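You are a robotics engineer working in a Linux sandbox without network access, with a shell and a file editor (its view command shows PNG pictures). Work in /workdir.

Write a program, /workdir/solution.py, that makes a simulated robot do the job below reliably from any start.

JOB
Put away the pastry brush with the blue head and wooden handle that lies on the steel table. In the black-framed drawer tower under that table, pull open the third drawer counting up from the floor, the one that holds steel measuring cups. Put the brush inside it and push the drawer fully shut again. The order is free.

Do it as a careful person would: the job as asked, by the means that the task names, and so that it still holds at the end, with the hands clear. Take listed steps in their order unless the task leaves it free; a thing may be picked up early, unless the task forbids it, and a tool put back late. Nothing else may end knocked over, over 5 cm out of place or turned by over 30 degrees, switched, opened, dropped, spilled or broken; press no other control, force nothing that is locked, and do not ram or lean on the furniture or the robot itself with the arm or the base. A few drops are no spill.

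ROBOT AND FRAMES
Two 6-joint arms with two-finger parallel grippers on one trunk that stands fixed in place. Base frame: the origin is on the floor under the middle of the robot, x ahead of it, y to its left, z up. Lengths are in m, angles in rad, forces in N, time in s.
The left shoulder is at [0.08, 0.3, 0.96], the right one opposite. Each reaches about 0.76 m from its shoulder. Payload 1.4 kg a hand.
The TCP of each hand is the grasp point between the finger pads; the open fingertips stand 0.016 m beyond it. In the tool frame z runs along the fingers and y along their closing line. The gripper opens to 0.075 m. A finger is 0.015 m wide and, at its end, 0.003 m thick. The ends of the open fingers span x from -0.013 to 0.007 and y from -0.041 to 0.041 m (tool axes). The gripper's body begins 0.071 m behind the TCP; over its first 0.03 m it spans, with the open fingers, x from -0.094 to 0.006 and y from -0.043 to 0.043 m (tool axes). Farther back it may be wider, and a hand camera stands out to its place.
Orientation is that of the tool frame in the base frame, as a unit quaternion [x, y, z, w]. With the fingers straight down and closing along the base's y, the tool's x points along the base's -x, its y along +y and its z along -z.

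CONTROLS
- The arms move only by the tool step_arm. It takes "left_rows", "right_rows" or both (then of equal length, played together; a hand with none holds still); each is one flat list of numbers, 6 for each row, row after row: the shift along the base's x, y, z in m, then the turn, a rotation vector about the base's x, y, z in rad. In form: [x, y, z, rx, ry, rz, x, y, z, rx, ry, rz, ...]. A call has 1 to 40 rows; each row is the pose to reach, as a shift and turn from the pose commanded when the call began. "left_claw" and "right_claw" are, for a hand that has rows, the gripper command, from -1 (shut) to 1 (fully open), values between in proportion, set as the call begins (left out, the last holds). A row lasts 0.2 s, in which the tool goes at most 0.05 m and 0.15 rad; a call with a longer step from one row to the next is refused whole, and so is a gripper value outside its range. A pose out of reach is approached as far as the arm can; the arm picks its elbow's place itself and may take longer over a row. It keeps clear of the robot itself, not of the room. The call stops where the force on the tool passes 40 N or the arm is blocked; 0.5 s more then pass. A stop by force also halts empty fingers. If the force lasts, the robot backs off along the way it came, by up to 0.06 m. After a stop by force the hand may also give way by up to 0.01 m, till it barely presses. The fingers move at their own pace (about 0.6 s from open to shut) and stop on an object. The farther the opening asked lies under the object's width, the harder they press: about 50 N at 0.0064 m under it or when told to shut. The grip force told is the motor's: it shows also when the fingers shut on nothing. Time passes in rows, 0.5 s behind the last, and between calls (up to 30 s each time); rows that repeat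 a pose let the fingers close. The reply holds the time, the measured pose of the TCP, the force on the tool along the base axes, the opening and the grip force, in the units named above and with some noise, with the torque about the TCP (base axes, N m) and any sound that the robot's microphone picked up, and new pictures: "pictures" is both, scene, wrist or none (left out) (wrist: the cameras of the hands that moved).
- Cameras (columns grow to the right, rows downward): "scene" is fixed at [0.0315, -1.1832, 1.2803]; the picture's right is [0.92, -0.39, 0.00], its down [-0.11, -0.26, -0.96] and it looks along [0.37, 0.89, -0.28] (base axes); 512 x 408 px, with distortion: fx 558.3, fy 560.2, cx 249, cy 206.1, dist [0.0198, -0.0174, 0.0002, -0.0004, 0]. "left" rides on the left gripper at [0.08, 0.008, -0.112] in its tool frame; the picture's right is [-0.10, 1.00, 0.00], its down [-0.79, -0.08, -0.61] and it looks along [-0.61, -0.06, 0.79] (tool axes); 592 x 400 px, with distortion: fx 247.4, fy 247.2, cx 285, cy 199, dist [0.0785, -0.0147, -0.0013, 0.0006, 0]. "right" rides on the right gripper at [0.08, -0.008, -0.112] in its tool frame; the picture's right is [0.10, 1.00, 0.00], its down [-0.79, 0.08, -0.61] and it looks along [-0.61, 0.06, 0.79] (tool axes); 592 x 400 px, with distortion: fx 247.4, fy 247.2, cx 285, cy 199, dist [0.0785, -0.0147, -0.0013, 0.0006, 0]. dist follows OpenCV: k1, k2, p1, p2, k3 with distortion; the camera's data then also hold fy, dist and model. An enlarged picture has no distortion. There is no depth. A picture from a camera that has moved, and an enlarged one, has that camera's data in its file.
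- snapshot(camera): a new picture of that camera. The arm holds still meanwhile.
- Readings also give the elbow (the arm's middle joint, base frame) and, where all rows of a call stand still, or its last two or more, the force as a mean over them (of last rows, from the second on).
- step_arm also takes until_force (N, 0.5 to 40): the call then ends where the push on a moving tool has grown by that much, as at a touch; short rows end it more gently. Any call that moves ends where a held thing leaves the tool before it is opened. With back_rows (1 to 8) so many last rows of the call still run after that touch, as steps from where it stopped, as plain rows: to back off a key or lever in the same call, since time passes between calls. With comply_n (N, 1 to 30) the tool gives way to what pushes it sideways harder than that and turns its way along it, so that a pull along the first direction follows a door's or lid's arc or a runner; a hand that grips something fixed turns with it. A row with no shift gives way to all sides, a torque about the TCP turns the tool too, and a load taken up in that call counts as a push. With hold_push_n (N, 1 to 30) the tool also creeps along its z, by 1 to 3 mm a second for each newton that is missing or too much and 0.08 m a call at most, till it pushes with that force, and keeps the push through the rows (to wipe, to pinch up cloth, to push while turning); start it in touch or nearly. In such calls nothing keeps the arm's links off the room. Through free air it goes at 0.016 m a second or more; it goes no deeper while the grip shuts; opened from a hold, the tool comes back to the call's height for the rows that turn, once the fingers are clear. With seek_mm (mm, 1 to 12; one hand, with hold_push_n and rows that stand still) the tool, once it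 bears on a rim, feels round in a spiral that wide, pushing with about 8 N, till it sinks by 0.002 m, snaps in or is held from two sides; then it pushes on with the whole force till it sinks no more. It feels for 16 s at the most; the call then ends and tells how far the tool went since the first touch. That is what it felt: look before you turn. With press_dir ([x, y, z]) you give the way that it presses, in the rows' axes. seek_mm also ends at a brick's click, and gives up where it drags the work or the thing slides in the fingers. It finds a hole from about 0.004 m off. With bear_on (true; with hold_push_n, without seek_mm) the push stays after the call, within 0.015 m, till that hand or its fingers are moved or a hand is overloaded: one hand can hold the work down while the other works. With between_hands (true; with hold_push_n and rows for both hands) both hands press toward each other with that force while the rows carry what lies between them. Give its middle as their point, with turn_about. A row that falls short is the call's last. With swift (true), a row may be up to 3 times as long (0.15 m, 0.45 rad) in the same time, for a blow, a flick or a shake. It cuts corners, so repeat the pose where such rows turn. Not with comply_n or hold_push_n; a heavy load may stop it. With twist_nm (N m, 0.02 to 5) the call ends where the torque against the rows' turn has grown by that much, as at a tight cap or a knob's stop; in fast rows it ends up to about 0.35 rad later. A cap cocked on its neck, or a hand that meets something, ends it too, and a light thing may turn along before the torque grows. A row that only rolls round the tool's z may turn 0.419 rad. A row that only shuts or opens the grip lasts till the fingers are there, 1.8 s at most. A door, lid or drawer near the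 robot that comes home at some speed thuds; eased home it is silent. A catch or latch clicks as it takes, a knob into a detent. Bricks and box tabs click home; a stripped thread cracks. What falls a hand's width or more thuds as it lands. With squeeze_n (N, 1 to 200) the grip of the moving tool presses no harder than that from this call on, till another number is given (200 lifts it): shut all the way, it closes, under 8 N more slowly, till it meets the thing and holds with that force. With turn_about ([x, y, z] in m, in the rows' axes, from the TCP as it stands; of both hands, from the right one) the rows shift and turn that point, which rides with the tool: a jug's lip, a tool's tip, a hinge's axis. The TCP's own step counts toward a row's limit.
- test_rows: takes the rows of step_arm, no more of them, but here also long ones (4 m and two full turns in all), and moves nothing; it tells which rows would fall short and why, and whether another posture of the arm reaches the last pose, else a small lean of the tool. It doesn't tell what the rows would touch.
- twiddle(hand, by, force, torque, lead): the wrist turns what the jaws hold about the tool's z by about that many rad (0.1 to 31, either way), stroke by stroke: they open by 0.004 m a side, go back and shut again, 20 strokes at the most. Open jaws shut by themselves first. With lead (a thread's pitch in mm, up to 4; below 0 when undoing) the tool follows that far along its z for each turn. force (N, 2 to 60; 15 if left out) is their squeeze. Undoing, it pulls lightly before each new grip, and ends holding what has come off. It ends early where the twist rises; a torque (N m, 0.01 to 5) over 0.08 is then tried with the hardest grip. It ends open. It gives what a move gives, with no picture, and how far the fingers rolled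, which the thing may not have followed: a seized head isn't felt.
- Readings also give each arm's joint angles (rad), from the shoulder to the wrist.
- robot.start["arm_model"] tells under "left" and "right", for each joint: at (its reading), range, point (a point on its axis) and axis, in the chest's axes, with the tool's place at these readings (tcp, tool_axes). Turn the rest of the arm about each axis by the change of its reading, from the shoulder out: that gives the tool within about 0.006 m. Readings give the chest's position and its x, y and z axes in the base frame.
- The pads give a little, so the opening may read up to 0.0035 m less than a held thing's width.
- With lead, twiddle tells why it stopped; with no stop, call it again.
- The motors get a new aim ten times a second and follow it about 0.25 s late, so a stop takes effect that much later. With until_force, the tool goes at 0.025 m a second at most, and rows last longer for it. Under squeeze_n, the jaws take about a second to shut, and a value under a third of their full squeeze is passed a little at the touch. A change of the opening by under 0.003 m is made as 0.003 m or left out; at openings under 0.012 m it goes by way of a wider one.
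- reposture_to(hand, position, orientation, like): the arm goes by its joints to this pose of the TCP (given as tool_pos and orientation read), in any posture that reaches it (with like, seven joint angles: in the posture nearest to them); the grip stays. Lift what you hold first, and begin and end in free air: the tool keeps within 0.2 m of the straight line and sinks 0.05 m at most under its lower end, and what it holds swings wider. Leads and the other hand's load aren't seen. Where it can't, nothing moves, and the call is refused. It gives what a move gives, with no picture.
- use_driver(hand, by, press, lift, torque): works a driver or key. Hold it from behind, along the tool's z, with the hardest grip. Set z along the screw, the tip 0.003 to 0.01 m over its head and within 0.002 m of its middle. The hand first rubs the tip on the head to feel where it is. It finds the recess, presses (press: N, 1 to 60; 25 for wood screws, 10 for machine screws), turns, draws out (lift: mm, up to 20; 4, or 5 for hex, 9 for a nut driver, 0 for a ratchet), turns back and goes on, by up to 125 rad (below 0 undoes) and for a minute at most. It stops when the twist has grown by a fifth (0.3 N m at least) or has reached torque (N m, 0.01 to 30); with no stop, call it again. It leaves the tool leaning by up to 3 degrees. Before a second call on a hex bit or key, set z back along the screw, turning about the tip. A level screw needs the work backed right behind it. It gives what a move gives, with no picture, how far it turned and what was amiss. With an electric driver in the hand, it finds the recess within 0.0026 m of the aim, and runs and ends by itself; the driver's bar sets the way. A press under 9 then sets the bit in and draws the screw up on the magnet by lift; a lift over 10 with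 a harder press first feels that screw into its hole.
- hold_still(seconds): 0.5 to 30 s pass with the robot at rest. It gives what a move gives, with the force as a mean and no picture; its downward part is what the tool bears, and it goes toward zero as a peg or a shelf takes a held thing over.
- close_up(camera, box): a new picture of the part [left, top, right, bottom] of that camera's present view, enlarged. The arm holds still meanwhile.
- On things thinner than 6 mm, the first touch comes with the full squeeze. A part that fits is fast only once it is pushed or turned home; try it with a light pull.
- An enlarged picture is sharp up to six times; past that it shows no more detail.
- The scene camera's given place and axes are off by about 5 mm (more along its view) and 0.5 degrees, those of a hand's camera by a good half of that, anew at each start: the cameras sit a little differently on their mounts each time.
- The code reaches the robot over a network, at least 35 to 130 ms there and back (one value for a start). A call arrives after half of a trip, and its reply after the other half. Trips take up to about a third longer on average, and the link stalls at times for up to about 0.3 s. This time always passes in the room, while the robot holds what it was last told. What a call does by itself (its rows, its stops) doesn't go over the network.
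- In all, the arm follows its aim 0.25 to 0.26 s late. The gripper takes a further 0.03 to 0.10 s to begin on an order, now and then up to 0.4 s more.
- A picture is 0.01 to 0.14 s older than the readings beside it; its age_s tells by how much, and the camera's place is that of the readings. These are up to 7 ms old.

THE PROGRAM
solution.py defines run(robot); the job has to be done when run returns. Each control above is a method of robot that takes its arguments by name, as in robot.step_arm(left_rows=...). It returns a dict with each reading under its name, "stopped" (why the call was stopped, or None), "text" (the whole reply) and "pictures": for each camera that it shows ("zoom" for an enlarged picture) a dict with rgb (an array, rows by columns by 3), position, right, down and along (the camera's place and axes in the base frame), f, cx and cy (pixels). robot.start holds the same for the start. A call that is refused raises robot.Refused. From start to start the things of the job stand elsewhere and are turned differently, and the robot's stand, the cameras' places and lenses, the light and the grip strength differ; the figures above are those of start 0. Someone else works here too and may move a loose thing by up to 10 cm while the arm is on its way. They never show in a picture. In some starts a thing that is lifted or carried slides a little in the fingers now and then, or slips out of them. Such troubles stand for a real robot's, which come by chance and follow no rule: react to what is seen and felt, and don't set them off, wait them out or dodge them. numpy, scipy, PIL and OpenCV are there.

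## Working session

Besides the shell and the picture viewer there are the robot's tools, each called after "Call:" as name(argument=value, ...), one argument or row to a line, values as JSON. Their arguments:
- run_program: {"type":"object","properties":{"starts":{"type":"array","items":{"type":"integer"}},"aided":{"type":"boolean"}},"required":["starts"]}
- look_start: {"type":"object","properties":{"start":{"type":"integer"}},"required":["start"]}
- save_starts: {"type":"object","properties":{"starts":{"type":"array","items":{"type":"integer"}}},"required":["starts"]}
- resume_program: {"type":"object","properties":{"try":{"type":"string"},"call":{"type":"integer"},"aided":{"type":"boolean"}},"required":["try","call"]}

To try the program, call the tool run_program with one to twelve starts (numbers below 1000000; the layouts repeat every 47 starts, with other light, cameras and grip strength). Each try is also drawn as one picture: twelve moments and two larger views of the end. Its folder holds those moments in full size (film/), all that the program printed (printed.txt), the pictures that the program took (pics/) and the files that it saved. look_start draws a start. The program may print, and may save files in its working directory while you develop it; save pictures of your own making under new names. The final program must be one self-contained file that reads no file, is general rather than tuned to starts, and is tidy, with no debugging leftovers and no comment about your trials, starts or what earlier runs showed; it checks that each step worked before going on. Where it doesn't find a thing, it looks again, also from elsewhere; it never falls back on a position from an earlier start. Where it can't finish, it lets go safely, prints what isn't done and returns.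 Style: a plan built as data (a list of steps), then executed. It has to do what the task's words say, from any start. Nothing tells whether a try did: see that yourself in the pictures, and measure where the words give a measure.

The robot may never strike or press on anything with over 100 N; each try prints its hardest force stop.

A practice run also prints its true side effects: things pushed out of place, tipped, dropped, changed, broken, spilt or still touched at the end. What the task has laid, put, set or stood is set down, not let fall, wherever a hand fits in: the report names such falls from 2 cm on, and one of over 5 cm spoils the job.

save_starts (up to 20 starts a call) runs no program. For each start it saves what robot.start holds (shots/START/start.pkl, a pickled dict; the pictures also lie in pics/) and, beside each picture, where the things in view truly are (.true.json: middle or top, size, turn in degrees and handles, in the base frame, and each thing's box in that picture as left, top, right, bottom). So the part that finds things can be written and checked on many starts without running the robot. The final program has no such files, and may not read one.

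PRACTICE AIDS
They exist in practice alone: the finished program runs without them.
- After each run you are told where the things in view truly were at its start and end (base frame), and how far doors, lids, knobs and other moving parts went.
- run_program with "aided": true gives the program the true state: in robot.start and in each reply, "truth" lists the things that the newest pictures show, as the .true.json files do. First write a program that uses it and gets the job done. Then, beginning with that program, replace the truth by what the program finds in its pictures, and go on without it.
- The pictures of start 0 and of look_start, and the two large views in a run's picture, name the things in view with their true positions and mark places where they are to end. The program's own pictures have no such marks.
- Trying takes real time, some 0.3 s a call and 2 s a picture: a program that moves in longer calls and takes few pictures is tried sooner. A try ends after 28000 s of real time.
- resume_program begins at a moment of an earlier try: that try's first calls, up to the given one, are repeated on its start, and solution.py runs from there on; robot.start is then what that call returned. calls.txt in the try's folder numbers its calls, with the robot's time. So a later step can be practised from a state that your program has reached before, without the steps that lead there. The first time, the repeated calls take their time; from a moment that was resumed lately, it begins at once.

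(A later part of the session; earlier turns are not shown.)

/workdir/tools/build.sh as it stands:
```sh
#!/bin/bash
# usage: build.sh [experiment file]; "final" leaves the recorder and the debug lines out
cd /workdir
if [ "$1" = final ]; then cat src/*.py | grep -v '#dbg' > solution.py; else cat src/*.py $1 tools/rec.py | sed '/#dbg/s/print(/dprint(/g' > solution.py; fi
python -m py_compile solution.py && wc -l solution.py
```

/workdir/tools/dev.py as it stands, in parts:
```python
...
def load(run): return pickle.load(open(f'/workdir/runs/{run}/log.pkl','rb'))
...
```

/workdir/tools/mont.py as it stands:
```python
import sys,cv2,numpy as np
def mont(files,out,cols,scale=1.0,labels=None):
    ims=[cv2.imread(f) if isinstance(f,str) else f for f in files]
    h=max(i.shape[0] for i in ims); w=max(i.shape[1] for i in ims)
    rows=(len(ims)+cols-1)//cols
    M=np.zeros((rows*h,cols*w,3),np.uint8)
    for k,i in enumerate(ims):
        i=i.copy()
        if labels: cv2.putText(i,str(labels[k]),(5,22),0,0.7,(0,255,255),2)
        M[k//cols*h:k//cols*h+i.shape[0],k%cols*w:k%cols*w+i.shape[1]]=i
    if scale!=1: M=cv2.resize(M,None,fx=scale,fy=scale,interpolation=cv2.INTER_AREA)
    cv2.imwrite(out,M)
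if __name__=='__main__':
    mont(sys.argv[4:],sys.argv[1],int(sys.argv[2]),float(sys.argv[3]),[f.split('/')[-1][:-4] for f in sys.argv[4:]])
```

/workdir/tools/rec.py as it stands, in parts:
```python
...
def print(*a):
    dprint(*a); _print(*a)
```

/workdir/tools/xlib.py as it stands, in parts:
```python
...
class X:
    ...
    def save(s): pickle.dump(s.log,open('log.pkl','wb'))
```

Call:
run_program(
  starts=[483,484,486,487,488,490,491,492,495,496,501,502],
)

```text
start 483: the program ran to its end; ended at 233 s after 86 calls; force stops 0; side effects: none; picture: runs/038_start483/film.png
truly, at the start (base frame, m): third tower drawer middle [0.85, 0.086, 0.541], slid to 0.0 (shut 0.0, open 0.27); pastry brush middle [0.682, -0.192, 0.906], turned -25.0 degrees; glass jar middle [0.7, -0.38, 0.58], turned -90.0 degrees
truly, at the end (base frame, m): third tower drawer middle [0.85, 0.086, 0.541], slid to -0.0 (shut 0.0, open 0.27)
truly, parts that move: third tower drawer slides from 0 (shut) to 270 (open) mm: 0 at the start, 0 to 266.2 on the way, -0 at the end; top tower drawer slides from 0 (shut) to 270 (open) mm: 0 at the start, 0 to 0 on the way, 0 at the end; fourth tower drawer slides from 0 (shut) to 270 (open) mm: 0 at the start, 0 to 0 on the way, 0 at the end; second tower drawer slides from 0 (shut) to 270 (open) mm: 0 at the start, 0 to 0 on the way, 0 at the end
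The brush is in the third drawer, and the drawer is shut.

start 484: the program ran to its end; ended at 260 s after 96 calls; force stops 0; side effects: none; picture: runs/038_start484/film.png
truly, at the start (base frame, m): third tower drawer middle [0.8, 0.086, 0.541], slid to 0.0 (shut 0.0, open 0.27); pastry brush middle [0.611, -0.162, 0.906], turned 41.0 degrees; small tray middle [0.737, 0.435, 0.912], turned -93.0 degrees; mug middle [0.797, 0.376, 0.948], turned -90.0 degrees; glass jar middle [0.65, -0.38, 0.58], turned -90.0 degrees
truly, at the end (base frame, m): third tower drawer middle [0.8, 0.086, 0.541], slid to -0.0 (shut 0.0, open 0.27); small tray middle [0.737, 0.435, 0.912], turned -93.0 degrees
truly, parts that move: third tower drawer slides from 0 (shut) to 270 (open) mm: 0 at the start, 0 to 266.5 on the way, -0 at the end; fourth tower drawer slides from 0 (shut) to 270 (open) mm: 0 at the start, 0 to 0 on the way, 0 at the end; top tower drawer slides from 0 (shut) to 270 (open) mm: 0 at the start, 0 to 0 on the way, 0 at the end; second tower drawer slides from 0 (shut) to 270 (open) mm: 0 at the start, 0 to 0 on the way, 0 at the end
The brush is in the third drawer, and the drawer is shut.

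start 486: the program ran to its end; ended at 234 s after 86 calls; force stops 0; side effects: none; picture: runs/038_start486/film.png
truly, at the start (base frame, m): third tower drawer middle [0.85, 0.036, 0.541], slid to 0.0 (shut 0.0, open 0.27); pastry brush middle [0.673, -0.189, 0.906], turned 164.0 degrees; small tray middle [0.68, 0.293, 0.912], turned -93.0 degrees; mug middle [0.74, 0.234, 0.948], turned -90.0 degrees
truly, at the end (base frame, m): third tower drawer middle [0.85, 0.036, 0.541], slid to -0.0 (shut 0.0, open 0.27); small tray middle [0.68, 0.293, 0.912], turned -93.0 degrees; mug middle [0.74, 0.234, 0.948], turned -90.0 degrees
truly, parts that move: third tower drawer slides from 0 (shut) to 270 (open) mm: 0 at the start, 0 to 261.4 on the way, -0 at the end; top tower drawer slides from 0 (shut) to 270 (open) mm: 0 at the start, 0 to 0 on the way, 0 at the end; fourth tower drawer slides from 0 (shut) to 270 (open) mm: 0 at the start, 0 to 0 on the way, 0 at the end; second tower drawer slides from 0 (shut) to 270 (open) mm: 0 at the start, 0 to 0 on the way, 0 at the end
The brush is in the third drawer, and the drawer is shut.

start 487: the program ran to its end; ended at 252 s after 93 calls; force stops 0; side effects: none; picture: runs/038_start487/film.png
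truly, at the start (base frame, m): third tower drawer middle [0.85, 0.036, 0.541], slid to 0.0 (shut 0.0, open 0.27); pastry brush middle [0.609, -0.191, 0.906], turned -9.0 degrees; small tray middle [0.68, 0.331, 0.912], turned -93.0 degrees; mug middle [0.74, 0.272, 0.948], turned -90.0 degrees
truly, at the end (base frame, m): third tower drawer middle [0.85, 0.036, 0.541], slid to -0.0 (shut 0.0, open 0.27); small tray middle [0.68, 0.331, 0.912], turned -93.0 degrees; mug middle [0.74, 0.272, 0.948], turned -90.0 degrees
truly, parts that move: third tower drawer slides from 0 (shut) to 270 (open) mm: 0 at the start, 0 to 267.2 on the way, -0 at the end; top tower drawer slides from 0 (shut) to 270 (open) mm: 0 at the start, 0 to 0 on the way, 0 at the end; fourth tower drawer slides from 0 (shut) to 270 (open) mm: 0 at the start, 0 to 0 on the way, 0 at the end; second tower drawer slides from 0 (shut) to 270 (open) mm: 0 at the start, 0 to 0 on the way, 0 at the end
The brush is in the third drawer, and the drawer is shut.

start 488: the program ran to its end; ended at 236 s after 86 calls; force stops 0; side effects: none; picture: runs/038_start488/film.png
truly, at the start (base frame, m): third tower drawer middle [0.8, 0.086, 0.541], slid to 0.0 (shut 0.0, open 0.27); pastry brush middle [0.567, -0.106, 0.906], turned -174.0 degrees; small tray middle [0.63, 0.354, 0.912], turned -93.0 degrees; glass jar middle [0.65, -0.38, 0.58], turned -90.0 degrees
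truly, at the end (base frame, m): third tower drawer middle [0.8, 0.086, 0.541], slid to -0.0 (shut 0.0, open 0.27); pastry brush middle [0.762, 0.068, 0.524], turned -176.0 degrees; small tray middle [0.63, 0.354, 0.912], turned -93.0 degrees; mug middle [0.69, 0.295, 0.948], turned -90.0 degrees
truly, parts that move: third tower drawer slides from 0 (shut) to 270 (open) mm: 0 at the start, 0 to 266.9 on the way, -0 at the end; fourth tower drawer slides from 0 (shut) to 270 (open) mm: 0 at the start, 0 to 0 on the way, 0 at the end; top tower drawer slides from 0 (shut) to 270 (open) mm: 0 at the start, 0 to 0 on the way, 0 at the end; second tower drawer slides from 0 (shut) to 270 (open) mm: 0 at the start, 0 to 0 on the way, 0 at the end
The brush is in the third drawer, and the drawer is shut.

start 490: the program ran to its end; ended at 230 s after 89 calls; force stops 0; side effects: none; picture: runs/038_start490/film.png
truly, at the start (base frame, m): third tower drawer middle [0.9, 0.086, 0.541], slid to 0.0 (shut 0.0, open 0.27); pastry brush middle [0.659, -0.025, 0.906], turned 40.0 degrees; small tray middle [0.769, 0.435, 0.912], turned -93.0 degrees; mug middle [0.829, 0.376, 0.948], turned -90.0 degrees
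truly, at the end (base frame, m): third tower drawer middle [0.9, 0.086, 0.541], slid to -0.0 (shut 0.0, open 0.27)
truly, parts that move: third tower drawer slides from 0 (shut) to 270 (open) mm: 0 at the start, 0 to 270 on the way, -0 at the end; fourth tower drawer slides from 0 (shut) to 270 (open) mm: 0 at the start, 0 to 0 on the way, 0 at the end; top tower drawer slides from 0 (shut) to 270 (open) mm: 0 at the start, 0 to 0 on the way, 0 at the end; second tower drawer slides from 0 (shut) to 270 (open) mm: 0 at the start, 0 to 0 on the way, 0 at the end
The brush is in the third drawer, and the drawer is shut.

start 491: the program ran to its end; ended at 267 s after 109 calls; force stops 0; side effects: none; picture: runs/038_start491/film.png
truly, at the start (base frame, m): third tower drawer middle [0.85, 0.036, 0.541], slid to 0.0 (shut 0.0, open 0.27); pastry brush middle [0.618, -0.113, 0.906], turned 119.0 degrees; small tray middle [0.68, 0.352, 0.912], turned -93.0 degrees; mug middle [0.74, 0.293, 0.948], turned -90.0 degrees
truly, at the end (base frame, m): third tower drawer middle [0.85, 0.036, 0.541], slid to -0.0 (shut 0.0, open 0.27); small tray middle [0.68, 0.352, 0.912], turned -93.0 degrees; mug middle [0.74, 0.293, 0.948], turned -90.0 degrees
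truly, parts that move: third tower drawer slides from 0 (shut) to 270 (open) mm: 0 at the start, 0 to 268.8 on the way, -0 at the end; top tower drawer slides from 0 (shut) to 270 (open) mm: 0 at the start, 0 to 0 on the way, 0 at the end; fourth tower drawer slides from 0 (shut) to 270 (open) mm: 0 at the start, 0 to 0 on the way, 0 at the end; second tower drawer slides from 0 (shut) to 270 (open) mm: 0 at the start, 0 to 0 on the way, 0 at the end
The brush is in the third drawer, and the drawer is shut.

start 492: the program ran to its end; ended at 262 s after 107 calls; force stops 0; side effects: none; picture: runs/038_start492/film.png
truly, at the start (base frame, m): third tower drawer middle [0.85, 0.086, 0.541], slid to 0.0 (shut 0.0, open 0.27); pastry brush middle [0.694, -0.118, 0.906], turned -27.0 degrees; small tray middle [0.68, 0.357, 0.912], turned -93.0 degrees; mug middle [0.74, 0.298, 0.948], turned -90.0 degrees; glass jar middle [0.7, -0.38, 0.58], turned -90.0 degrees
truly, at the end (base frame, m): third tower drawer middle [0.85, 0.086, 0.541], slid to -0.0 (shut 0.0, open 0.27); small tray middle [0.68, 0.357, 0.912], turned -93.0 degrees; mug middle [0.74, 0.298, 0.948], turned -90.0 degrees
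truly, parts that move: third tower drawer slides from 0 (shut) to 270 (open) mm: 0 at the start, 0 to 267.7 on the way, -0 at the end; top tower drawer slides from 0 (shut) to 270 (open) mm: 0 at the start, 0 to 0 on the way, 0 at the end; fourth tower drawer slides from 0 (shut) to 270 (open) mm: 0 at the start, 0 to 0 on the way, 0 at the end; second tower drawer slides from 0 (shut) to 270 (open) mm: 0 at the start, 0 to 0 on the way, 0 at the end
The brush is in the third drawer, and the drawer is shut.

start 495: the program ran to its end; ended at 324 s after 136 calls; force stops 2, the hardest at 40 N; side effects: none; picture: runs/038_start495/film.png
truly, at the start (base frame, m): third tower drawer middle [0.91, -0.364, 0.541], slid to 0.0 (shut 0.0, open 0.27); pastry brush middle [0.711, -0.511, 0.906], turned -79.0 degrees; inside of the third tower drawer top [0.912, -0.366, 0.518], turned -135.0 degrees; glass jar middle [0.474, -0.587, 0.58], turned -135.0 degrees
truly, at the end (base frame, m): third tower drawer middle [0.909, -0.364, 0.541], slid to 0.0002 (shut 0.0, open 0.27)
truly, parts that move: third tower drawer slides from 0 (shut) to 270 (open) mm: 0 at the start, 0 to 265.1 on the way, 0.2 at the end; fourth tower drawer slides from 0 (shut) to 270 (open) mm: 0 at the start, 0 to 0 on the way, 0 at the end; top tower drawer slides from 0 (shut) to 270 (open) mm: 0 at the start, 0 to 0 on the way, 0 at the end; second tower drawer slides from 0 (shut) to 270 (open) mm: 0 at the start, 0 to 0 on the way, 0 at the end
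Could not find room beside the measuring cups: the drawer is only 0.01 m out.
The brush is in the third drawer, and the drawer is shut.

start 496: the program ran to its end; ended at 266 s after 107 calls; force stops 0; side effects: none; picture: runs/038_start496/film.png
truly, at the start (base frame, m): third tower drawer middle [0.85, -0.064, 0.541], slid to 0.0 (shut 0.0, open 0.27); pastry brush middle [0.65, -0.181, 0.906], turned -51.0 degrees; small tray middle [0.68, 0.211, 0.912], turned -93.0 degrees; mug middle [0.74, 0.152, 0.948], turned -90.0 degrees
truly, at the end (base frame, m): third tower drawer middle [0.85, -0.064, 0.541], slid to -0.0 (shut 0.0, open 0.27); pastry brush middle [0.805, -0.082, 0.524], turned -1.0 degrees; small tray middle [0.68, 0.211, 0.912], turned -93.0 degrees; mug middle [0.74, 0.152, 0.948], turned -90.0 degrees
truly, parts that move: third tower drawer slides from 0 (shut) to 270 (open) mm: 0 at the start, 0 to 268.7 on the way, -0 at the end; fourth tower drawer slides from 0 (shut) to 270 (open) mm: 0 at the start, 0 to 0 on the way, 0 at the end; top tower drawer slides from 0 (shut) to 270 (open) mm: 0 at the start, 0 to 0 on the way, 0 at the end; second tower drawer slides from 0 (shut) to 270 (open) mm: 0 at the start, 0 to 0 on the way, 0 at the end
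The brush is in the third drawer, and the drawer is shut.

start 501: the program ran to its end; ended at 260 s after 103 calls; force stops 0; side effects: none; picture: runs/038_start501/film.png
truly, at the start (base frame, m): third tower drawer middle [0.85, 0.036, 0.541], slid to 0.0 (shut 0.0, open 0.27); pastry brush middle [0.657, -0.171, 0.906], turned 63.0 degrees; small tray middle [0.68, 0.313, 0.912], turned -93.0 degrees; mug middle [0.74, 0.254, 0.948], turned -90.0 degrees
truly, at the end (base frame, m): third tower drawer middle [0.85, 0.036, 0.541], slid to -0.0 (shut 0.0, open 0.27); small tray middle [0.68, 0.313, 0.912], turned -93.0 degrees; mug middle [0.74, 0.254, 0.948], turned -90.0 degrees
truly, parts that move: third tower drawer slides from 0 (shut) to 270 (open) mm: 0 at the start, 0 to 265.8 on the way, -0 at the end; top tower drawer slides from 0 (shut) to 270 (open) mm: 0 at the start, 0 to 0 on the way, 0 at the end; fourth tower drawer slides from 0 (shut) to 270 (open) mm: 0 at the start, 0 to 0 on the way, 0 at the end; second tower drawer slides from 0 (shut) to 270 (open) mm: 0 at the start, 0 to 0 on the way, 0 at the end
The brush is in the third drawer, and the drawer is shut.

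start 502: the program ran to its end; ended at 278 s after 112 calls; force stops 0; side effects: none; picture: runs/038_start502/film.png
truly, at the start (base frame, m): third tower drawer middle [0.85, 0.086, 0.541], slid to 0.0 (shut 0.0, open 0.27); pastry brush middle [0.597, -0.053, 0.906], turned 120.0 degrees; small tray middle [0.68, 0.354, 0.912], turned -93.0 degrees; mug middle [0.74, 0.295, 0.948], turned -90.0 degrees; glass jar middle [0.7, -0.38, 0.58], turned -90.0 degrees
truly, at the end (base frame, m): third tower drawer middle [0.85, 0.086, 0.541], slid to -0.0 (shut 0.0, open 0.27); small tray middle [0.68, 0.354, 0.912], turned -93.0 degrees; mug middle [0.74, 0.295, 0.948], turned -90.0 degrees
truly, parts that move: third tower drawer slides from 0 (shut) to 270 (open) mm: 0 at the start, 0 to 262 on the way, -0 at the end; top tower drawer slides from 0 (shut) to 270 (open) mm: 0 at the start, 0 to 0 on the way, 0 at the end; fourth tower drawer slides from 0 (shut) to 270 (open) mm: 0 at the start, 0 to 0 on the way, 0 at the end; second tower drawer slides from 0 (shut) to 270 (open) mm: 0 at the start, 0 to 0 on the way, 0 at the end
The brush is in the third drawer, and the drawer is shut.
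```

```bash
cd /workdir; python - <<'E'
import glob,cv2,numpy as np
ims=[]
for r in sorted(glob.glob('runs/037_*')+glob.glob('runs/038_*')):
    p=sorted(glob.glob(f'{r}/pics/*.png'))[-2]
    im=cv2.resize(cv2.imread(p)[:250,126:466],(266,196))
    cv2.putText(im,r.split('start')[1],(5,20),0,0.6,(0,0,255),2); ims.append(im)
cv2.imwrite('view/final_inside3.png',np.vstack([np.hstack(ims[k:k+6]) for k in range(0,24,6)]))
E
ls runs/038_start495/pics | grep png | tr '\n' ' '; sed -n 18,62p runs/038_start495/calls.txt | awk '{printf "%s:%s ", $1, $2}'
```

```text
000_left.png 000_right.png 000_scene.png 001_left.png 003_right.png 009_left.png 012_left.png 018_right.png 021_right.png 025_right.png 046_right.png 051_right.png 071_right.png 075_right.png 080_right.png 087_right.png 099_right.png 103_right.png 106_right.png 112_right.png 124_right.png 140_right.png 143_right.png 169_right.png 18:48.7 19:51.4 20:52.8 21:54.7 22:56.5 23:58.0 24:59.8 25:61.5 26:63.3 27:65.7 28:66.5 29:71.9 30:73.3 31:75.4 32:77.2 33:81.9 34:82.6 35:84.8 36:89.7 37:90.4 38:93.1 39:95.1 40:97.1 41:99.0 42:100.8 43:102.6 44:104.6 45:106.5 46:107.9 47:113.2 48:115.0 49:117.4 50:119.2 51:124.2 52:125.0 53:134.8 54:138.8 55:139.6 56:142.0 57:149.6 58:150.4 59:153.6 60:155.2 61:156.5 62:158.1 
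```

View /workdir/view/final_inside3.png

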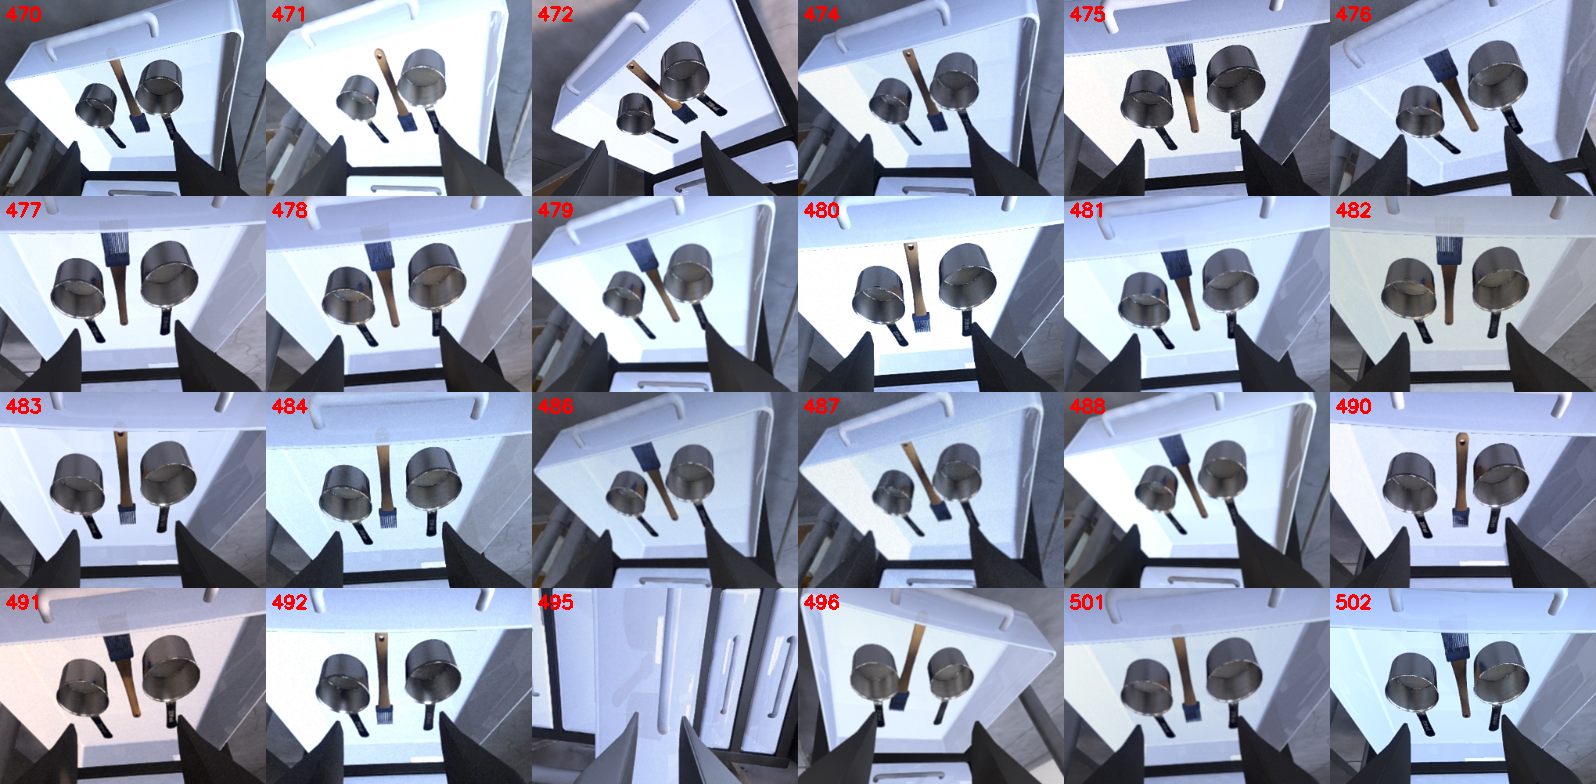

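View /workdir/runs/038_start495/film.png

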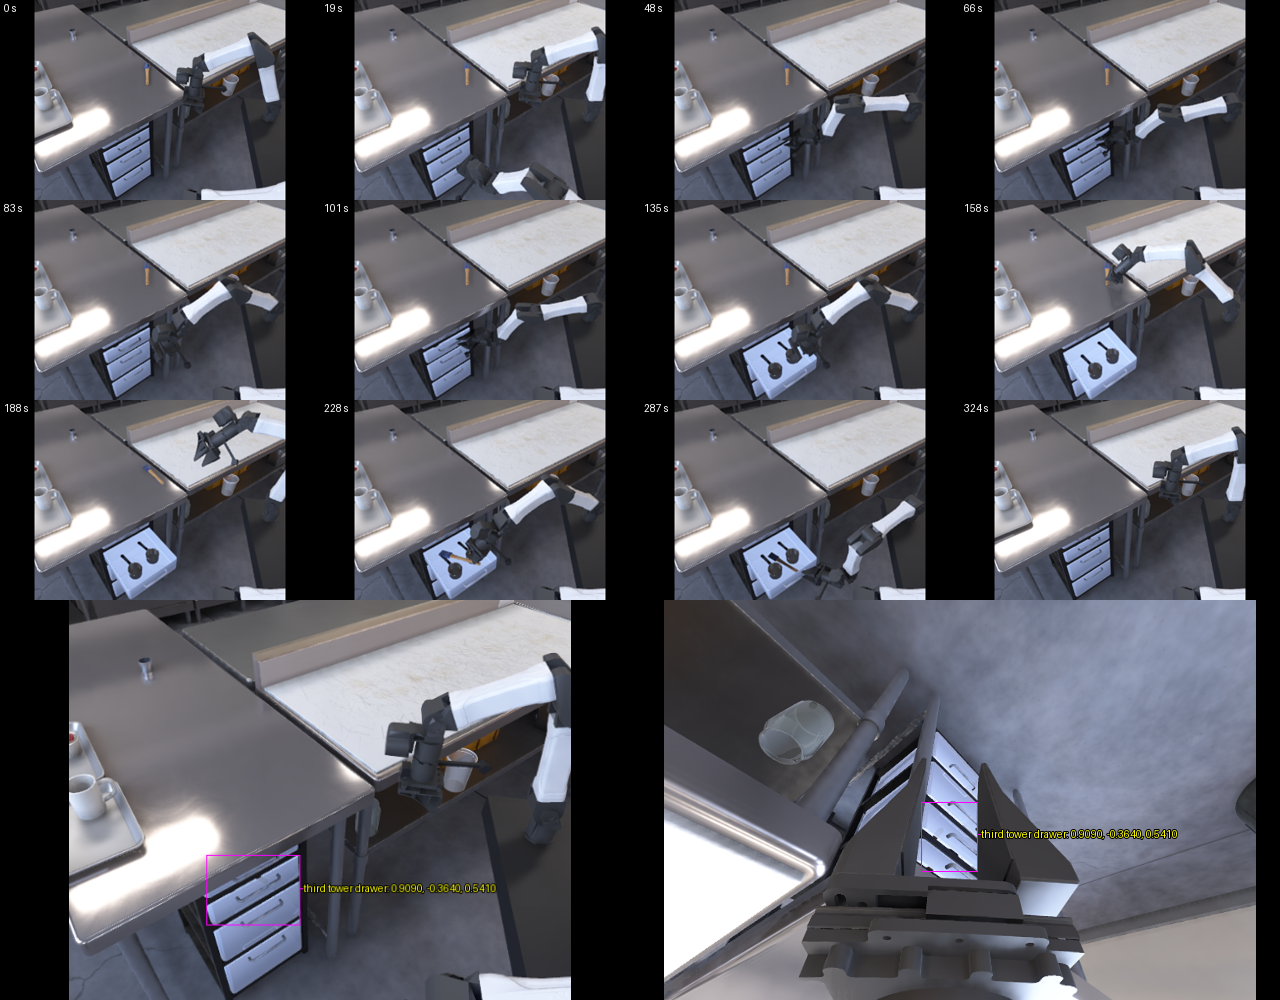

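```bash
cd /workdir; cp solution.py old/solution_final_036.py; tools/build.sh; cat tools/calls.py
```

```text
1835 solution.py
from dev import *
r,lo,hi=sys.argv[1],int(sys.argv[2]),int(sys.argv[3]); L=load(r)
for i in range(lo,min(hi+1,len(L))):
    n,k,o=L[i]; h='left' if 'left_rows' in k else 'right'; rows=np.array(k.get(h+'_rows',[0]*6)).reshape(-1,6)
    print(i,h[0],'t%.1f'%o['t'],len(rows),'last',np.round(rows[-1]*1000).astype(int),{a:b for a,b in k.items() if 'rows' not in a},'pos',np.array(o[h+'_tool_pos']),'q',np.array(o[h+'_joint angles'])[MOVING_JOINTS],'F',o[h+'_ft_force'],'w',o[h+'_gripper_width'],o[h+'_grip_force'],(o['stopped'] or '')[:60], o.get('sound',''))
```

Call:
run_program(
  starts=[495,42],
  aided=true,
)

```text
start 495: the program ran to its end; ended at 388 s after 160 calls; force stops 0; side effects: none; picture: runs/039_start495/film.png
truly, at the start (base frame, m): third tower drawer middle [0.91, -0.364, 0.541], slid to 0.0 (shut 0.0, open 0.27); pastry brush middle [0.711, -0.511, 0.906], turned -79.0 degrees; inside of the third tower drawer top [0.912, -0.366, 0.518], turned -135.0 degrees; glass jar middle [0.474, -0.587, 0.58], turned -135.0 degrees
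truly, at the end (base frame, m): third tower drawer middle [0.909, -0.364, 0.541], slid to 0.0001 (shut 0.0, open 0.27)
truly, parts that move: third tower drawer slides from 0 (shut) to 270 (open) mm: 0 at the start, 0 to 264.8 on the way, 0.1 at the end; fourth tower drawer slides from 0 (shut) to 270 (open) mm: 0 at the start, 0 to 0 on the way, 0 at the end; top tower drawer slides from 0 (shut) to 270 (open) mm: 0 at the start, 0 to 0 on the way, 0 at the end; second tower drawer slides from 0 (shut) to 270 (open) mm: 0 at the start, 0 to 0 on the way, 0 at the end
Could not lay the brush in the drawer: the brush slipped out of the fingers.
Could not confirm that the brush is laid in the drawer: it is not to be seen there.
The brush is in the third drawer, and the drawer is shut.

start 42: the program ran to its end; ended at 237 s after 93 calls; force stops 0; side effects: none; picture: runs/039_start42/film.png
truly, at the start (base frame, m): third tower drawer middle [0.9, 0.086, 0.541], slid to 0.0 (shut 0.0, open 0.27); pastry brush middle [0.726, -0.114, 0.906], turned 18.0 degrees
truly, at the end (base frame, m): third tower drawer middle [0.9, 0.086, 0.541], slid to -0.0 (shut 0.0, open 0.27)
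truly, parts that move: third tower drawer slides from 0 (shut) to 270 (open) mm: 0 at the start, 0 to 269.9 on the way, -0 at the end; top tower drawer slides from 0 (shut) to 270 (open) mm: 0 at the start, 0 to 0 on the way, 0 at the end; fourth tower drawer slides from 0 (shut) to 270 (open) mm: 0 at the start, 0 to 0 on the way, 0 at the end; second tower drawer slides from 0 (shut) to 270 (open) mm: 0 at the start, 0 to 0 on the way, 0 at the end
The brush is in the third drawer, and the drawer is shut.
```

```bash
cd /workdir; cat > solution.py <<'E'
def run(robot):
    print(robot.start["text"][:1400])
    from PIL import Image
    for c in ("scene", "right"):
        Image.fromarray(robot.snapshot(camera=c)["pictures"][c]["rgb"]).save(f"probe_{c}.png")
E
sed -n '/^== pull/,/^== find room/p' runs/039_start495/dbg.txt | cut -c1-220; cd tools; python calls.py 039_start495 17 31 | cut -c1-260
```

```text
== pull the third drawer open 16
stroke right [-0.024 -0.05   0.59 ] 0 22.5 [30. 10.] 0.007
  sight right 1 119 0.86 0.0 [-7.0423 -0.3382 -2.5308 -0.3553 -0.1111  0.351 ]
  feel 7 1 [ 4.582  -1.0954  4.837   0.4461 -0.366  -0.6756] [ 1.4  1.5 -0.7]  [-0.0]
 gripped 0.0106 [ -0.0928  -1.9832   1.2468  19.7365  20.6458 -15.268 ] [-2.   1.4  1.6]
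 pulled 0.2711182363813141 0.0098 [2.8 0.1 0.8]
== find room beside the measuring cups 35
17 r t47.1 24 last [  109   -93   -98  1695  -836 -1244] {} pos [ 0.682 -0.233  0.62 ] q [ 0.155  1.618  1.251 -0.764  1.983  2.016] F [-2.0, -0.1, 4.1] w 0.0323 0.0  
18 r t47.9 1 last [0 0 0 0 0 0] {'pictures': 'wrist'} pos [ 0.683 -0.233  0.621] q [ 0.155  1.618  1.251 -0.764  1.983  2.016] F [-1.0, -0.5, 2.2] w 0.0323 0.0  
19 r t50.5 8 last [ 29 -16 -21  -5  21  -1] {} pos [ 0.713 -0.249  0.601] q [ 0.117  1.775  0.934 -0.606  1.953  1.998] F [-6.4, -0.1, 4.9] w 0.0323 0.0  
20 r t52.2 5 last [  5   3   9   3 -14  -8] {} pos [ 0.714 -0.246  0.602] q [ 0.122  1.777  0.922 -0.59   1.96   2.004] F [4.6, 0.4, -4.4] w 0.0323 0.1  
21 r t53.6 4 last [  2  -3   6  -2 -13   1] {} pos [ 0.713 -0.25   0.602] q [ 0.117  1.773  0.934 -0.602  1.958  2.002] F [3.6, 1.9, -3.1] w 0.0323 0.1  
22 r t55.0 4 last [ 0  5  1 -2  6  9] {} pos [ 0.713 -0.248  0.601] q [ 0.12   1.773  0.932 -0.599  1.958  2.   ] F [-0.3, 0.2, -0.8] w 0.0323 0.2  
23 r t57.7 11 last [ -3  -6 -16   4  13 -16] {} pos [ 0.717 -0.25   0.6  ] q [ 0.115  1.798  0.888 -0.585  1.958  2.   ] F [-4.7, 0.2, 5.1] w 0.0323 0.0  
24 r t59.3 5 last [ 3  0 -3  2  5  7] {} pos [ 0.72  -0.25   0.597] q [ 0.113  1.82   0.838 -0.552  1.957  2.004] F [-10.0, -1.2, 8.3] w 0.0323 0.1  
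25 r t60.8 5 last [ 4 -1  0 -5 -3  6] {} pos [ 0.724 -0.252  0.598] q [ 0.108  1.838  0.796 -0.532  1.948  1.998] F [-4.0, 0.2, 3.9] w 0.0323 0.0  
26 r t62.4 5 last [ 3 -2 -3 -5  0 -4] {} pos [ 0.726 -0.253  0.596] q [ 0.106  1.855  0.761 -0.515  1.948  1.991] F [-4.5, -0.2, 3.6] w 0.0323 0.0  
27 r t64.4 7 last [ 0 -1 -6  6 10 -2] {} pos [ 0.726 -0.255  0.588] q [ 0.105  1.895  0.696 -0.476  1.951  1.995] F [-6.6, -0.4, 4.1] w 0.0323 0.1  
28 r t66.1 6 last [  7   0   4   2 -11   6] {} pos [ 0.732 -0.254  0.589] q [ 0.105  1.93   0.618 -0.442  1.95   1.993] F [-8.6, -0.2, 6.1] w 0.0323 0.0  
29 r t68.1 7 last [ 3 -2 -1  0  2  2] {} pos [ 0.733 -0.253  0.586] q [ 0.103  1.963  0.548 -0.401  1.936  1.991] F [-7.8, 0.4, 6.0] w 0.0323 0.0  
30 r t70.0 7 last [  3  -4   4  -7 -13 -15] {} pos [ 0.734 -0.253  0.586] q [ 0.101  1.97   0.534 -0.396  1.934  1.988] F [1.4, 1.5, -0.7] w 0.0323 0.0  
31 r t71.4 3 last [0 0 0 0 0 0] {'right_claw': -1.0} pos [ 0.737 -0.255  0.591] q [ 0.101  1.969  0.532 -0.414  1.944  1.957] F [-2.0, 1.4, 1.6] w 0.0106 50.0  
```

Call:
resume_program(
  try="038_start495",
  call=29,
)

```text
start 495: the program ran to its end; ended at 72 s after 2 calls; force stops 1, the hardest at 40 N; side effects: none; picture: runs/040_start495/film.png
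truly, at the start (base frame, m): third tower drawer middle [0.91, -0.364, 0.541], slid to 0.0 (shut 0.0, open 0.27); pastry brush middle [0.711, -0.511, 0.906], turned -79.0 degrees; inside of the third tower drawer top [0.912, -0.366, 0.518], turned -135.0 degrees; glass jar middle [0.474, -0.587, 0.58], turned -135.0 degrees
truly, at the end (base frame, m): third tower drawer middle [0.905, -0.359, 0.541], slid to 0.0064 (shut 0.0, open 0.27); pastry brush middle [0.711, -0.511, 0.906], turned -79.0 degrees; measuring cup middle [0.927, -0.296, 0.544], turned -37.0 degrees; measuring cup middle [0.849, -0.402, 0.544], turned -35.0 degrees
truly, parts that move: third tower drawer slides from 0 (shut) to 270 (open) mm: 0 at the start, 0 to 6.4 on the way, 6.4 at the end; fourth tower drawer slides from 0 (shut) to 270 (open) mm: 0 at the start, 0 to 0 on the way, 0 at the end; top tower drawer slides from 0 (shut) to 270 (open) mm: 0 at the start, 0 to 0 on the way, 0 at the end; second tower drawer slides from 0 (shut) to 270 (open) mm: 0 at the start, 0 to 0 on the way, 0 at the end
t: 71.9
left_tool_pos: [0.3263, 0.3034, 0.9249]
left_orientation: [0.002, 1.0, 0.004, 0.0]
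left_ft_force: [0.2, 0.2, -0.7]
left_moment: [-0.02, 0.0, -0.01]
left_gripper_width: 0.075
left_grip_force: 0.1
left_joint angles: [-0.005, 0.168, 0.0, 1.864, 1.11, 1.578, -0.009]
left_elbow: [0.1239, 0.2998, 1.2199]
right_tool_pos: [0.5414, -0.0572, 0.5881]
right_orientation: [0.652, 0.404, 0.386, 0.513]
right_ft_force: [0.6, -1.5, 2.8]
right_moment: [-0.01, 0.03, 0.05]
right_gripper_width: 0.0131
right_grip_force: 0.1
right_joint angles: [0.696, 1.869, 0.0, 1.25, -1.192, 2.613, 1.97]
right_elbow: [0.269, -0.125, 0.8829]
right joints allow a turn about the tool's z of: [0.0, -3.142]
chest position: [-0.0002, 0.0001, 0.9602]
chest axes: [[1.0, 0.0, 0.0], [0.0, 1.0, 0.0], [0.0, 0.0, 1.0]]
stops so far: 1, the hardest at 40 N
```

Call:
resume_program(
  try="038_start495",
  call=28,
)

```text
start 495: the program ran to its end; ended at 67 s after 2 calls; force stops 1, the hardest at 40 N; side effects: tower drawer3 is still touched; picture: runs/041_start495/film.png
truly, at the start (base frame, m): third tower drawer middle [0.91, -0.364, 0.541], slid to 0.0 (shut 0.0, open 0.27); pastry brush middle [0.711, -0.511, 0.906], turned -79.0 degrees; inside of the third tower drawer top [0.912, -0.366, 0.518], turned -135.0 degrees; glass jar middle [0.474, -0.587, 0.58], turned -135.0 degrees
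truly, at the end (base frame, m): third tower drawer middle [0.91, -0.364, 0.541], slid to 0.0 (shut 0.0, open 0.27); pastry brush middle [0.711, -0.511, 0.906], turned -79.0 degrees; inside of the third tower drawer top [0.912, -0.366, 0.518], turned -135.0 degrees; measuring cup middle [0.853, -0.406, 0.544], turned -35.0 degrees; measuring cup middle [0.931, -0.3, 0.544], turned -37.0 degrees; fourth tower drawer middle [0.909, -0.363, 0.66], slid to 0.0 (shut 0.0, open 0.27); pastry brush middle [0.931, -0.3, 0.656], turned -41.0 degrees; top tower drawer middle [0.909, -0.363, 0.755], slid to 0.0 (shut 0.0, open 0.27); second tower drawer middle [0.91, -0.364, 0.357], slid to 0.0 (shut 0.0, open 0.27); glass jar middle [0.474, -0.587, 0.58], turned -135.0 degrees
truly, parts that move: third tower drawer slides from 0 (shut) to 270 (open) mm: 0 at the start, 0 to 0 on the way, 0 at the end; fourth tower drawer slides from 0 (shut) to 270 (open) mm: 0 at the start, 0 to 0 on the way, 0 at the end; top tower drawer slides from 0 (shut) to 270 (open) mm: 0 at the start, 0 to 0 on the way, 0 at the end; second tower drawer slides from 0 (shut) to 270 (open) mm: 0 at the start, 0 to 0 on the way, 0 at the end
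t: 66.5
left_tool_pos: [0.3263, 0.3034, 0.9249]
left_orientation: [0.002, 1.0, 0.004, 0.0]
left_ft_force: [0.1, 0.1, -0.8]
left_mean force: [1.54, -0.08, -0.35]
left_moment: [-0.01, -0.02, -0.05]
left_gripper_width: 0.075
left_grip_force: 0.1
left_joint angles: [-0.005, 0.168, 0.0, 1.864, 1.11, 1.578, -0.009]
left_elbow: [0.124, 0.3001, 1.2201]
right_tool_pos: [0.7366, -0.255, 0.59]
right_orientation: [0.733, 0.434, 0.34, 0.399]
right_ft_force: [-12.3, -1.6, 9.4]
right_mean force: [-8.81, 1.22, 6.67]
right_moment: [-0.31, 0.12, 0.32]
right_gripper_width: 0.011
right_grip_force: 50.0
right_joint angles: [0.103, 1.984, 0.0, 0.511, -0.417, 1.957, 1.948]
right_elbow: [0.32, -0.2729, 0.8541]
right joints allow a turn about the tool's z of: [0.0, -1.222]
chest position: [-0.0004, 0.0001, 0.9602]
chest axes: [[1.0, 0.0, 0.0003], [0.0, 1.0, 0.0], [-0.0003, 0.0, 1.0]]
stops so far: 1, the hardest at 40 N
stopped in row 1 (right hand): the force on the tool passed its limit at 40 N (the readings are from after the stop); the commanded pose is now the measured one
```

Call:
resume_program(
  try="038_start495",
  call=27,
)

```text
start 495: the program ran to its end; ended at 66 s after 2 calls; force stops 0; side effects: tower drawer3 is still touched; picture: runs/042_start495/film.png
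truly, at the start (base frame, m): third tower drawer middle [0.91, -0.364, 0.541], slid to 0.0 (shut 0.0, open 0.27); pastry brush middle [0.711, -0.511, 0.906], turned -79.0 degrees; inside of the third tower drawer top [0.912, -0.366, 0.518], turned -135.0 degrees; glass jar middle [0.474, -0.587, 0.58], turned -135.0 degrees
truly, at the end (base frame, m): third tower drawer middle [0.91, -0.364, 0.541], slid to -0.0 (shut 0.0, open 0.27); pastry brush middle [0.711, -0.511, 0.906], turned -79.0 degrees; inside of the third tower drawer top [0.912, -0.366, 0.518], turned -135.0 degrees; measuring cup middle [0.853, -0.406, 0.544], turned -35.0 degrees; measuring cup middle [0.931, -0.3, 0.544], turned -37.0 degrees; fourth tower drawer middle [0.909, -0.363, 0.66], slid to 0.0 (shut 0.0, open 0.27); pastry brush middle [0.931, -0.3, 0.656], turned -41.0 degrees; top tower drawer middle [0.909, -0.363, 0.755], slid to 0.0 (shut 0.0, open 0.27); second tower drawer middle [0.91, -0.364, 0.357], slid to 0.0 (shut 0.0, open 0.27); glass jar middle [0.474, -0.587, 0.58], turned -135.0 degrees
truly, parts that move: third tower drawer slides from 0 (shut) to 270 (open) mm: 0 at the start, 0 to 0 on the way, -0 at the end; fourth tower drawer slides from 0 (shut) to 270 (open) mm: 0 at the start, 0 to 0 on the way, 0 at the end; top tower drawer slides from 0 (shut) to 270 (open) mm: 0 at the start, 0 to 0 on the way, 0 at the end; second tower drawer slides from 0 (shut) to 270 (open) mm: 0 at the start, 0 to 0 on the way, 0 at the end
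t: 65.7
left_tool_pos: [0.3261, 0.3037, 0.9251]
left_orientation: [0.001, 1.0, 0.004, 0.0]
left_ft_force: [1.9, 0.1, -0.9]
left_moment: [-0.05, -0.01, -0.04]
left_gripper_width: 0.075
left_grip_force: 0.1
left_joint angles: [-0.007, 0.168, 0.0, 1.862, 1.11, 1.58, -0.009]
left_elbow: [0.1239, 0.2998, 1.2199]
right_tool_pos: [0.732, -0.2545, 0.5825]
right_orientation: [0.745, 0.428, 0.338, 0.385]
right_ft_force: [-5.6, 0.4, 4.3]
right_moment: [-0.14, -0.02, -0.11]
right_gripper_width: 0.0323
right_grip_force: 1.0
right_joint angles: [0.103, 1.983, 0.0, 0.529, -0.405, 1.948, 1.984]
right_elbow: [0.321, -0.273, 0.8539]
right joints allow a turn about the tool's z of: [0.0, -1.222]
chest position: [-0.0004, 0.0002, 0.9602]
chest axes: [[1.0, 0.0, 0.0003], [0.0, 1.0, -0.0001], [-0.0003, 0.0001, 1.0]]
```

```bash
cd /workdir; cat > solution.py <<'E'
def run(robot):
    def show(tag, r):
        print(tag, r["t"], r["right_tool_pos"], r["right_ft_force"], r["right_gripper_width"], r["right_grip_force"], (r["stopped"] or "")[:60])
    show("soft", robot.step_arm(right_rows=[0] * 30, right_claw=-1, squeeze_n=15))
    show("full", robot.step_arm(right_rows=[0] * 18, right_claw=-1, squeeze_n=200))
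    show("hold", robot.step_arm(right_rows=[0] * 18))
E
```

```text
(no output)
```

Call:
resume_program(
  try="038_start495",
  call=27,
)

```text
start 495: the program ran to its end; ended at 71 s after 3 calls; force stops 0; side effects: tower drawer3 is still touched; picture: runs/043_start495/film.png
truly, at the start (base frame, m): third tower drawer middle [0.91, -0.364, 0.541], slid to 0.0 (shut 0.0, open 0.27); pastry brush middle [0.711, -0.511, 0.906], turned -79.0 degrees; inside of the third tower drawer top [0.912, -0.366, 0.518], turned -135.0 degrees; glass jar middle [0.474, -0.587, 0.58], turned -135.0 degrees
truly, at the end (base frame, m): third tower drawer middle [0.91, -0.364, 0.541], slid to -0.0 (shut 0.0, open 0.27); pastry brush middle [0.711, -0.511, 0.906], turned -79.0 degrees; inside of the third tower drawer top [0.912, -0.366, 0.518], turned -135.0 degrees; measuring cup middle [0.853, -0.406, 0.544], turned -35.0 degrees; measuring cup middle [0.931, -0.3, 0.544], turned -37.0 degrees; pastry brush middle [0.86, -0.385, 0.656], turned -39.0 degrees; fourth tower drawer middle [0.909, -0.363, 0.66], slid to 0.0 (shut 0.0, open 0.27); teaspoon middle [0.881, -0.293, 0.753], turned -45.0 degrees; spoon middle [0.846, -0.356, 0.754], turned -43.0 degrees; top tower drawer middle [0.909, -0.363, 0.755], slid to 0.0 (shut 0.0, open 0.27); second tower drawer middle [0.91, -0.364, 0.357], slid to 0.0 (shut 0.0, open 0.27); glass jar middle [0.474, -0.587, 0.58], turned -135.0 degrees
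truly, parts that move: third tower drawer slides from 0 (shut) to 270 (open) mm: 0 at the start, 0 to 0 on the way, -0 at the end; fourth tower drawer slides from 0 (shut) to 270 (open) mm: 0 at the start, 0 to 0 on the way, 0 at the end; top tower drawer slides from 0 (shut) to 270 (open) mm: 0 at the start, 0 to 0 on the way, 0 at the end; second tower drawer slides from 0 (shut) to 270 (open) mm: 0 at the start, 0 to 0 on the way, 0 at the end
soft 68.6 [0.737, -0.2565, 0.5905] [-2.6, 0.9, 1.8] 0.0118 14.7 
full 69.8 [0.7368, -0.2562, 0.5901] [-5.2, 0.3, 4.0] 0.011 46.3 
hold 70.9 [0.7368, -0.2562, 0.5901] [-5.6, -1.4, 3.5] 0.011 46.9
```

```bash
cd /workdir; cat > solution.py <<'E'
def run(robot):
    def show(tag, r):
        print(tag, r["t"], r["right_tool_pos"], r["right_ft_force"], r["right_gripper_width"], r["right_grip_force"], (r["stopped"] or "")[:60])
    show("full", robot.step_arm(right_rows=[0] * 18, right_claw=-1))
    show("again", robot.step_arm(right_rows=[0] * 18, right_claw=-1))
    show("hold", robot.step_arm(right_rows=[0] * 18))
E
cd tools; python - <<'E'
from dev import *
import collections
C=collections.Counter(); n=0
for r in sorted(glob.glob('/workdir/runs/03[0-49]_*')):
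    r=r.split('/')[-1]
    try: L=load(r)
    except Exception: continue
    n+=1
    marks=[(int(l.split()[-1]),' '.join(l.split()[1:-1])) for l in open(f'/workdir/runs/{r}/dbg.txt') if l.startswith('==')]
    for i,(nm,k,o) in enumerate(L):
        if 'force on the tool' in (o.get('stopped') or ''):
            st=[m for j,m in marks if j<=i][-1]; h='left' if 'left_rows' in k else 'right'
            print(r,i,st,{a:b for a,b in k.items() if 'rows' not in a},len(k[h+'_rows'])//6,'elbow',o[h+'_joint angles'][3])
print(n)
E
```

```text
030_start147 89 see that the brush lies inside {} 13 elbow 1.939
031_start173 70 push the drawer shut {} 28 elbow 1.717
031_start173 77 push the drawer shut {} 20 elbow 1.71
031_start173 84 push the drawer shut {} 20 elbow 1.703
031_start173 91 push the drawer shut {} 20 elbow 1.702
031_start173 98 push the drawer shut {} 19 elbow 1.691
031_start173 105 push the drawer shut {} 19 elbow 1.682
031_start173 112 push the drawer shut {} 18 elbow 1.302
031_start173 119 push the drawer shut {} 12 elbow 1.3
034_start173 102 push the drawer shut {} 10 elbow 1.0
62
```

Call:
resume_program(
  try="038_start495",
  call=27,
)

```text
start 495: the program ran to its end; ended at 69 s after 3 calls; force stops 1, the hardest at 40 N; side effects: tower drawer3 is still touched; picture: runs/044_start495/film.png
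truly, at the start (base frame, m): third tower drawer middle [0.91, -0.364, 0.541], slid to 0.0 (shut 0.0, open 0.27); pastry brush middle [0.711, -0.511, 0.906], turned -79.0 degrees; inside of the third tower drawer top [0.912, -0.366, 0.518], turned -135.0 degrees; glass jar middle [0.474, -0.587, 0.58], turned -135.0 degrees
truly, at the end (base frame, m): third tower drawer middle [0.909, -0.364, 0.541], slid to 0.0001 (shut 0.0, open 0.27); pastry brush middle [0.711, -0.511, 0.906], turned -79.0 degrees; inside of the third tower drawer top [0.912, -0.366, 0.518], turned -135.0 degrees; measuring cup middle [0.853, -0.406, 0.544], turned -35.0 degrees; measuring cup middle [0.93, -0.3, 0.544], turned -37.0 degrees; pastry brush middle [0.86, -0.385, 0.656], turned -39.0 degrees; fourth tower drawer middle [0.909, -0.363, 0.66], slid to 0.0 (shut 0.0, open 0.27); teaspoon middle [0.881, -0.293, 0.753], turned -45.0 degrees; spoon middle [0.846, -0.356, 0.754], turned -43.0 degrees; top tower drawer middle [0.909, -0.363, 0.755], slid to 0.0 (shut 0.0, open 0.27); second tower drawer middle [0.91, -0.364, 0.357], slid to 0.0 (shut 0.0, open 0.27); glass jar middle [0.474, -0.587, 0.58], turned -135.0 degrees
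truly, parts that move: third tower drawer slides from 0 (shut) to 270 (open) mm: 0 at the start, 0 to 0.1 on the way, 0.1 at the end; fourth tower drawer slides from 0 (shut) to 270 (open) mm: 0 at the start, 0 to 0 on the way, 0 at the end; top tower drawer slides from 0 (shut) to 270 (open) mm: 0 at the start, 0 to 0 on the way, 0 at the end; second tower drawer slides from 0 (shut) to 270 (open) mm: 0 at the start, 0 to 0 on the way, 0 at the end
full 66.5 [0.7369, -0.2549, 0.5901] [-13.0, -1.3, 9.8] 0.011 49.5 stopped in row 1 (right hand): the force on the tool passed 
again 67.9 [0.7368, -0.2545, 0.5907] [-0.5, 0.9, 1.5] 0.0107 50.6 
hold 69.1 [0.7368, -0.2545, 0.5907] [-1.2, 0.7, 0.7] 0.0107 49.8
```

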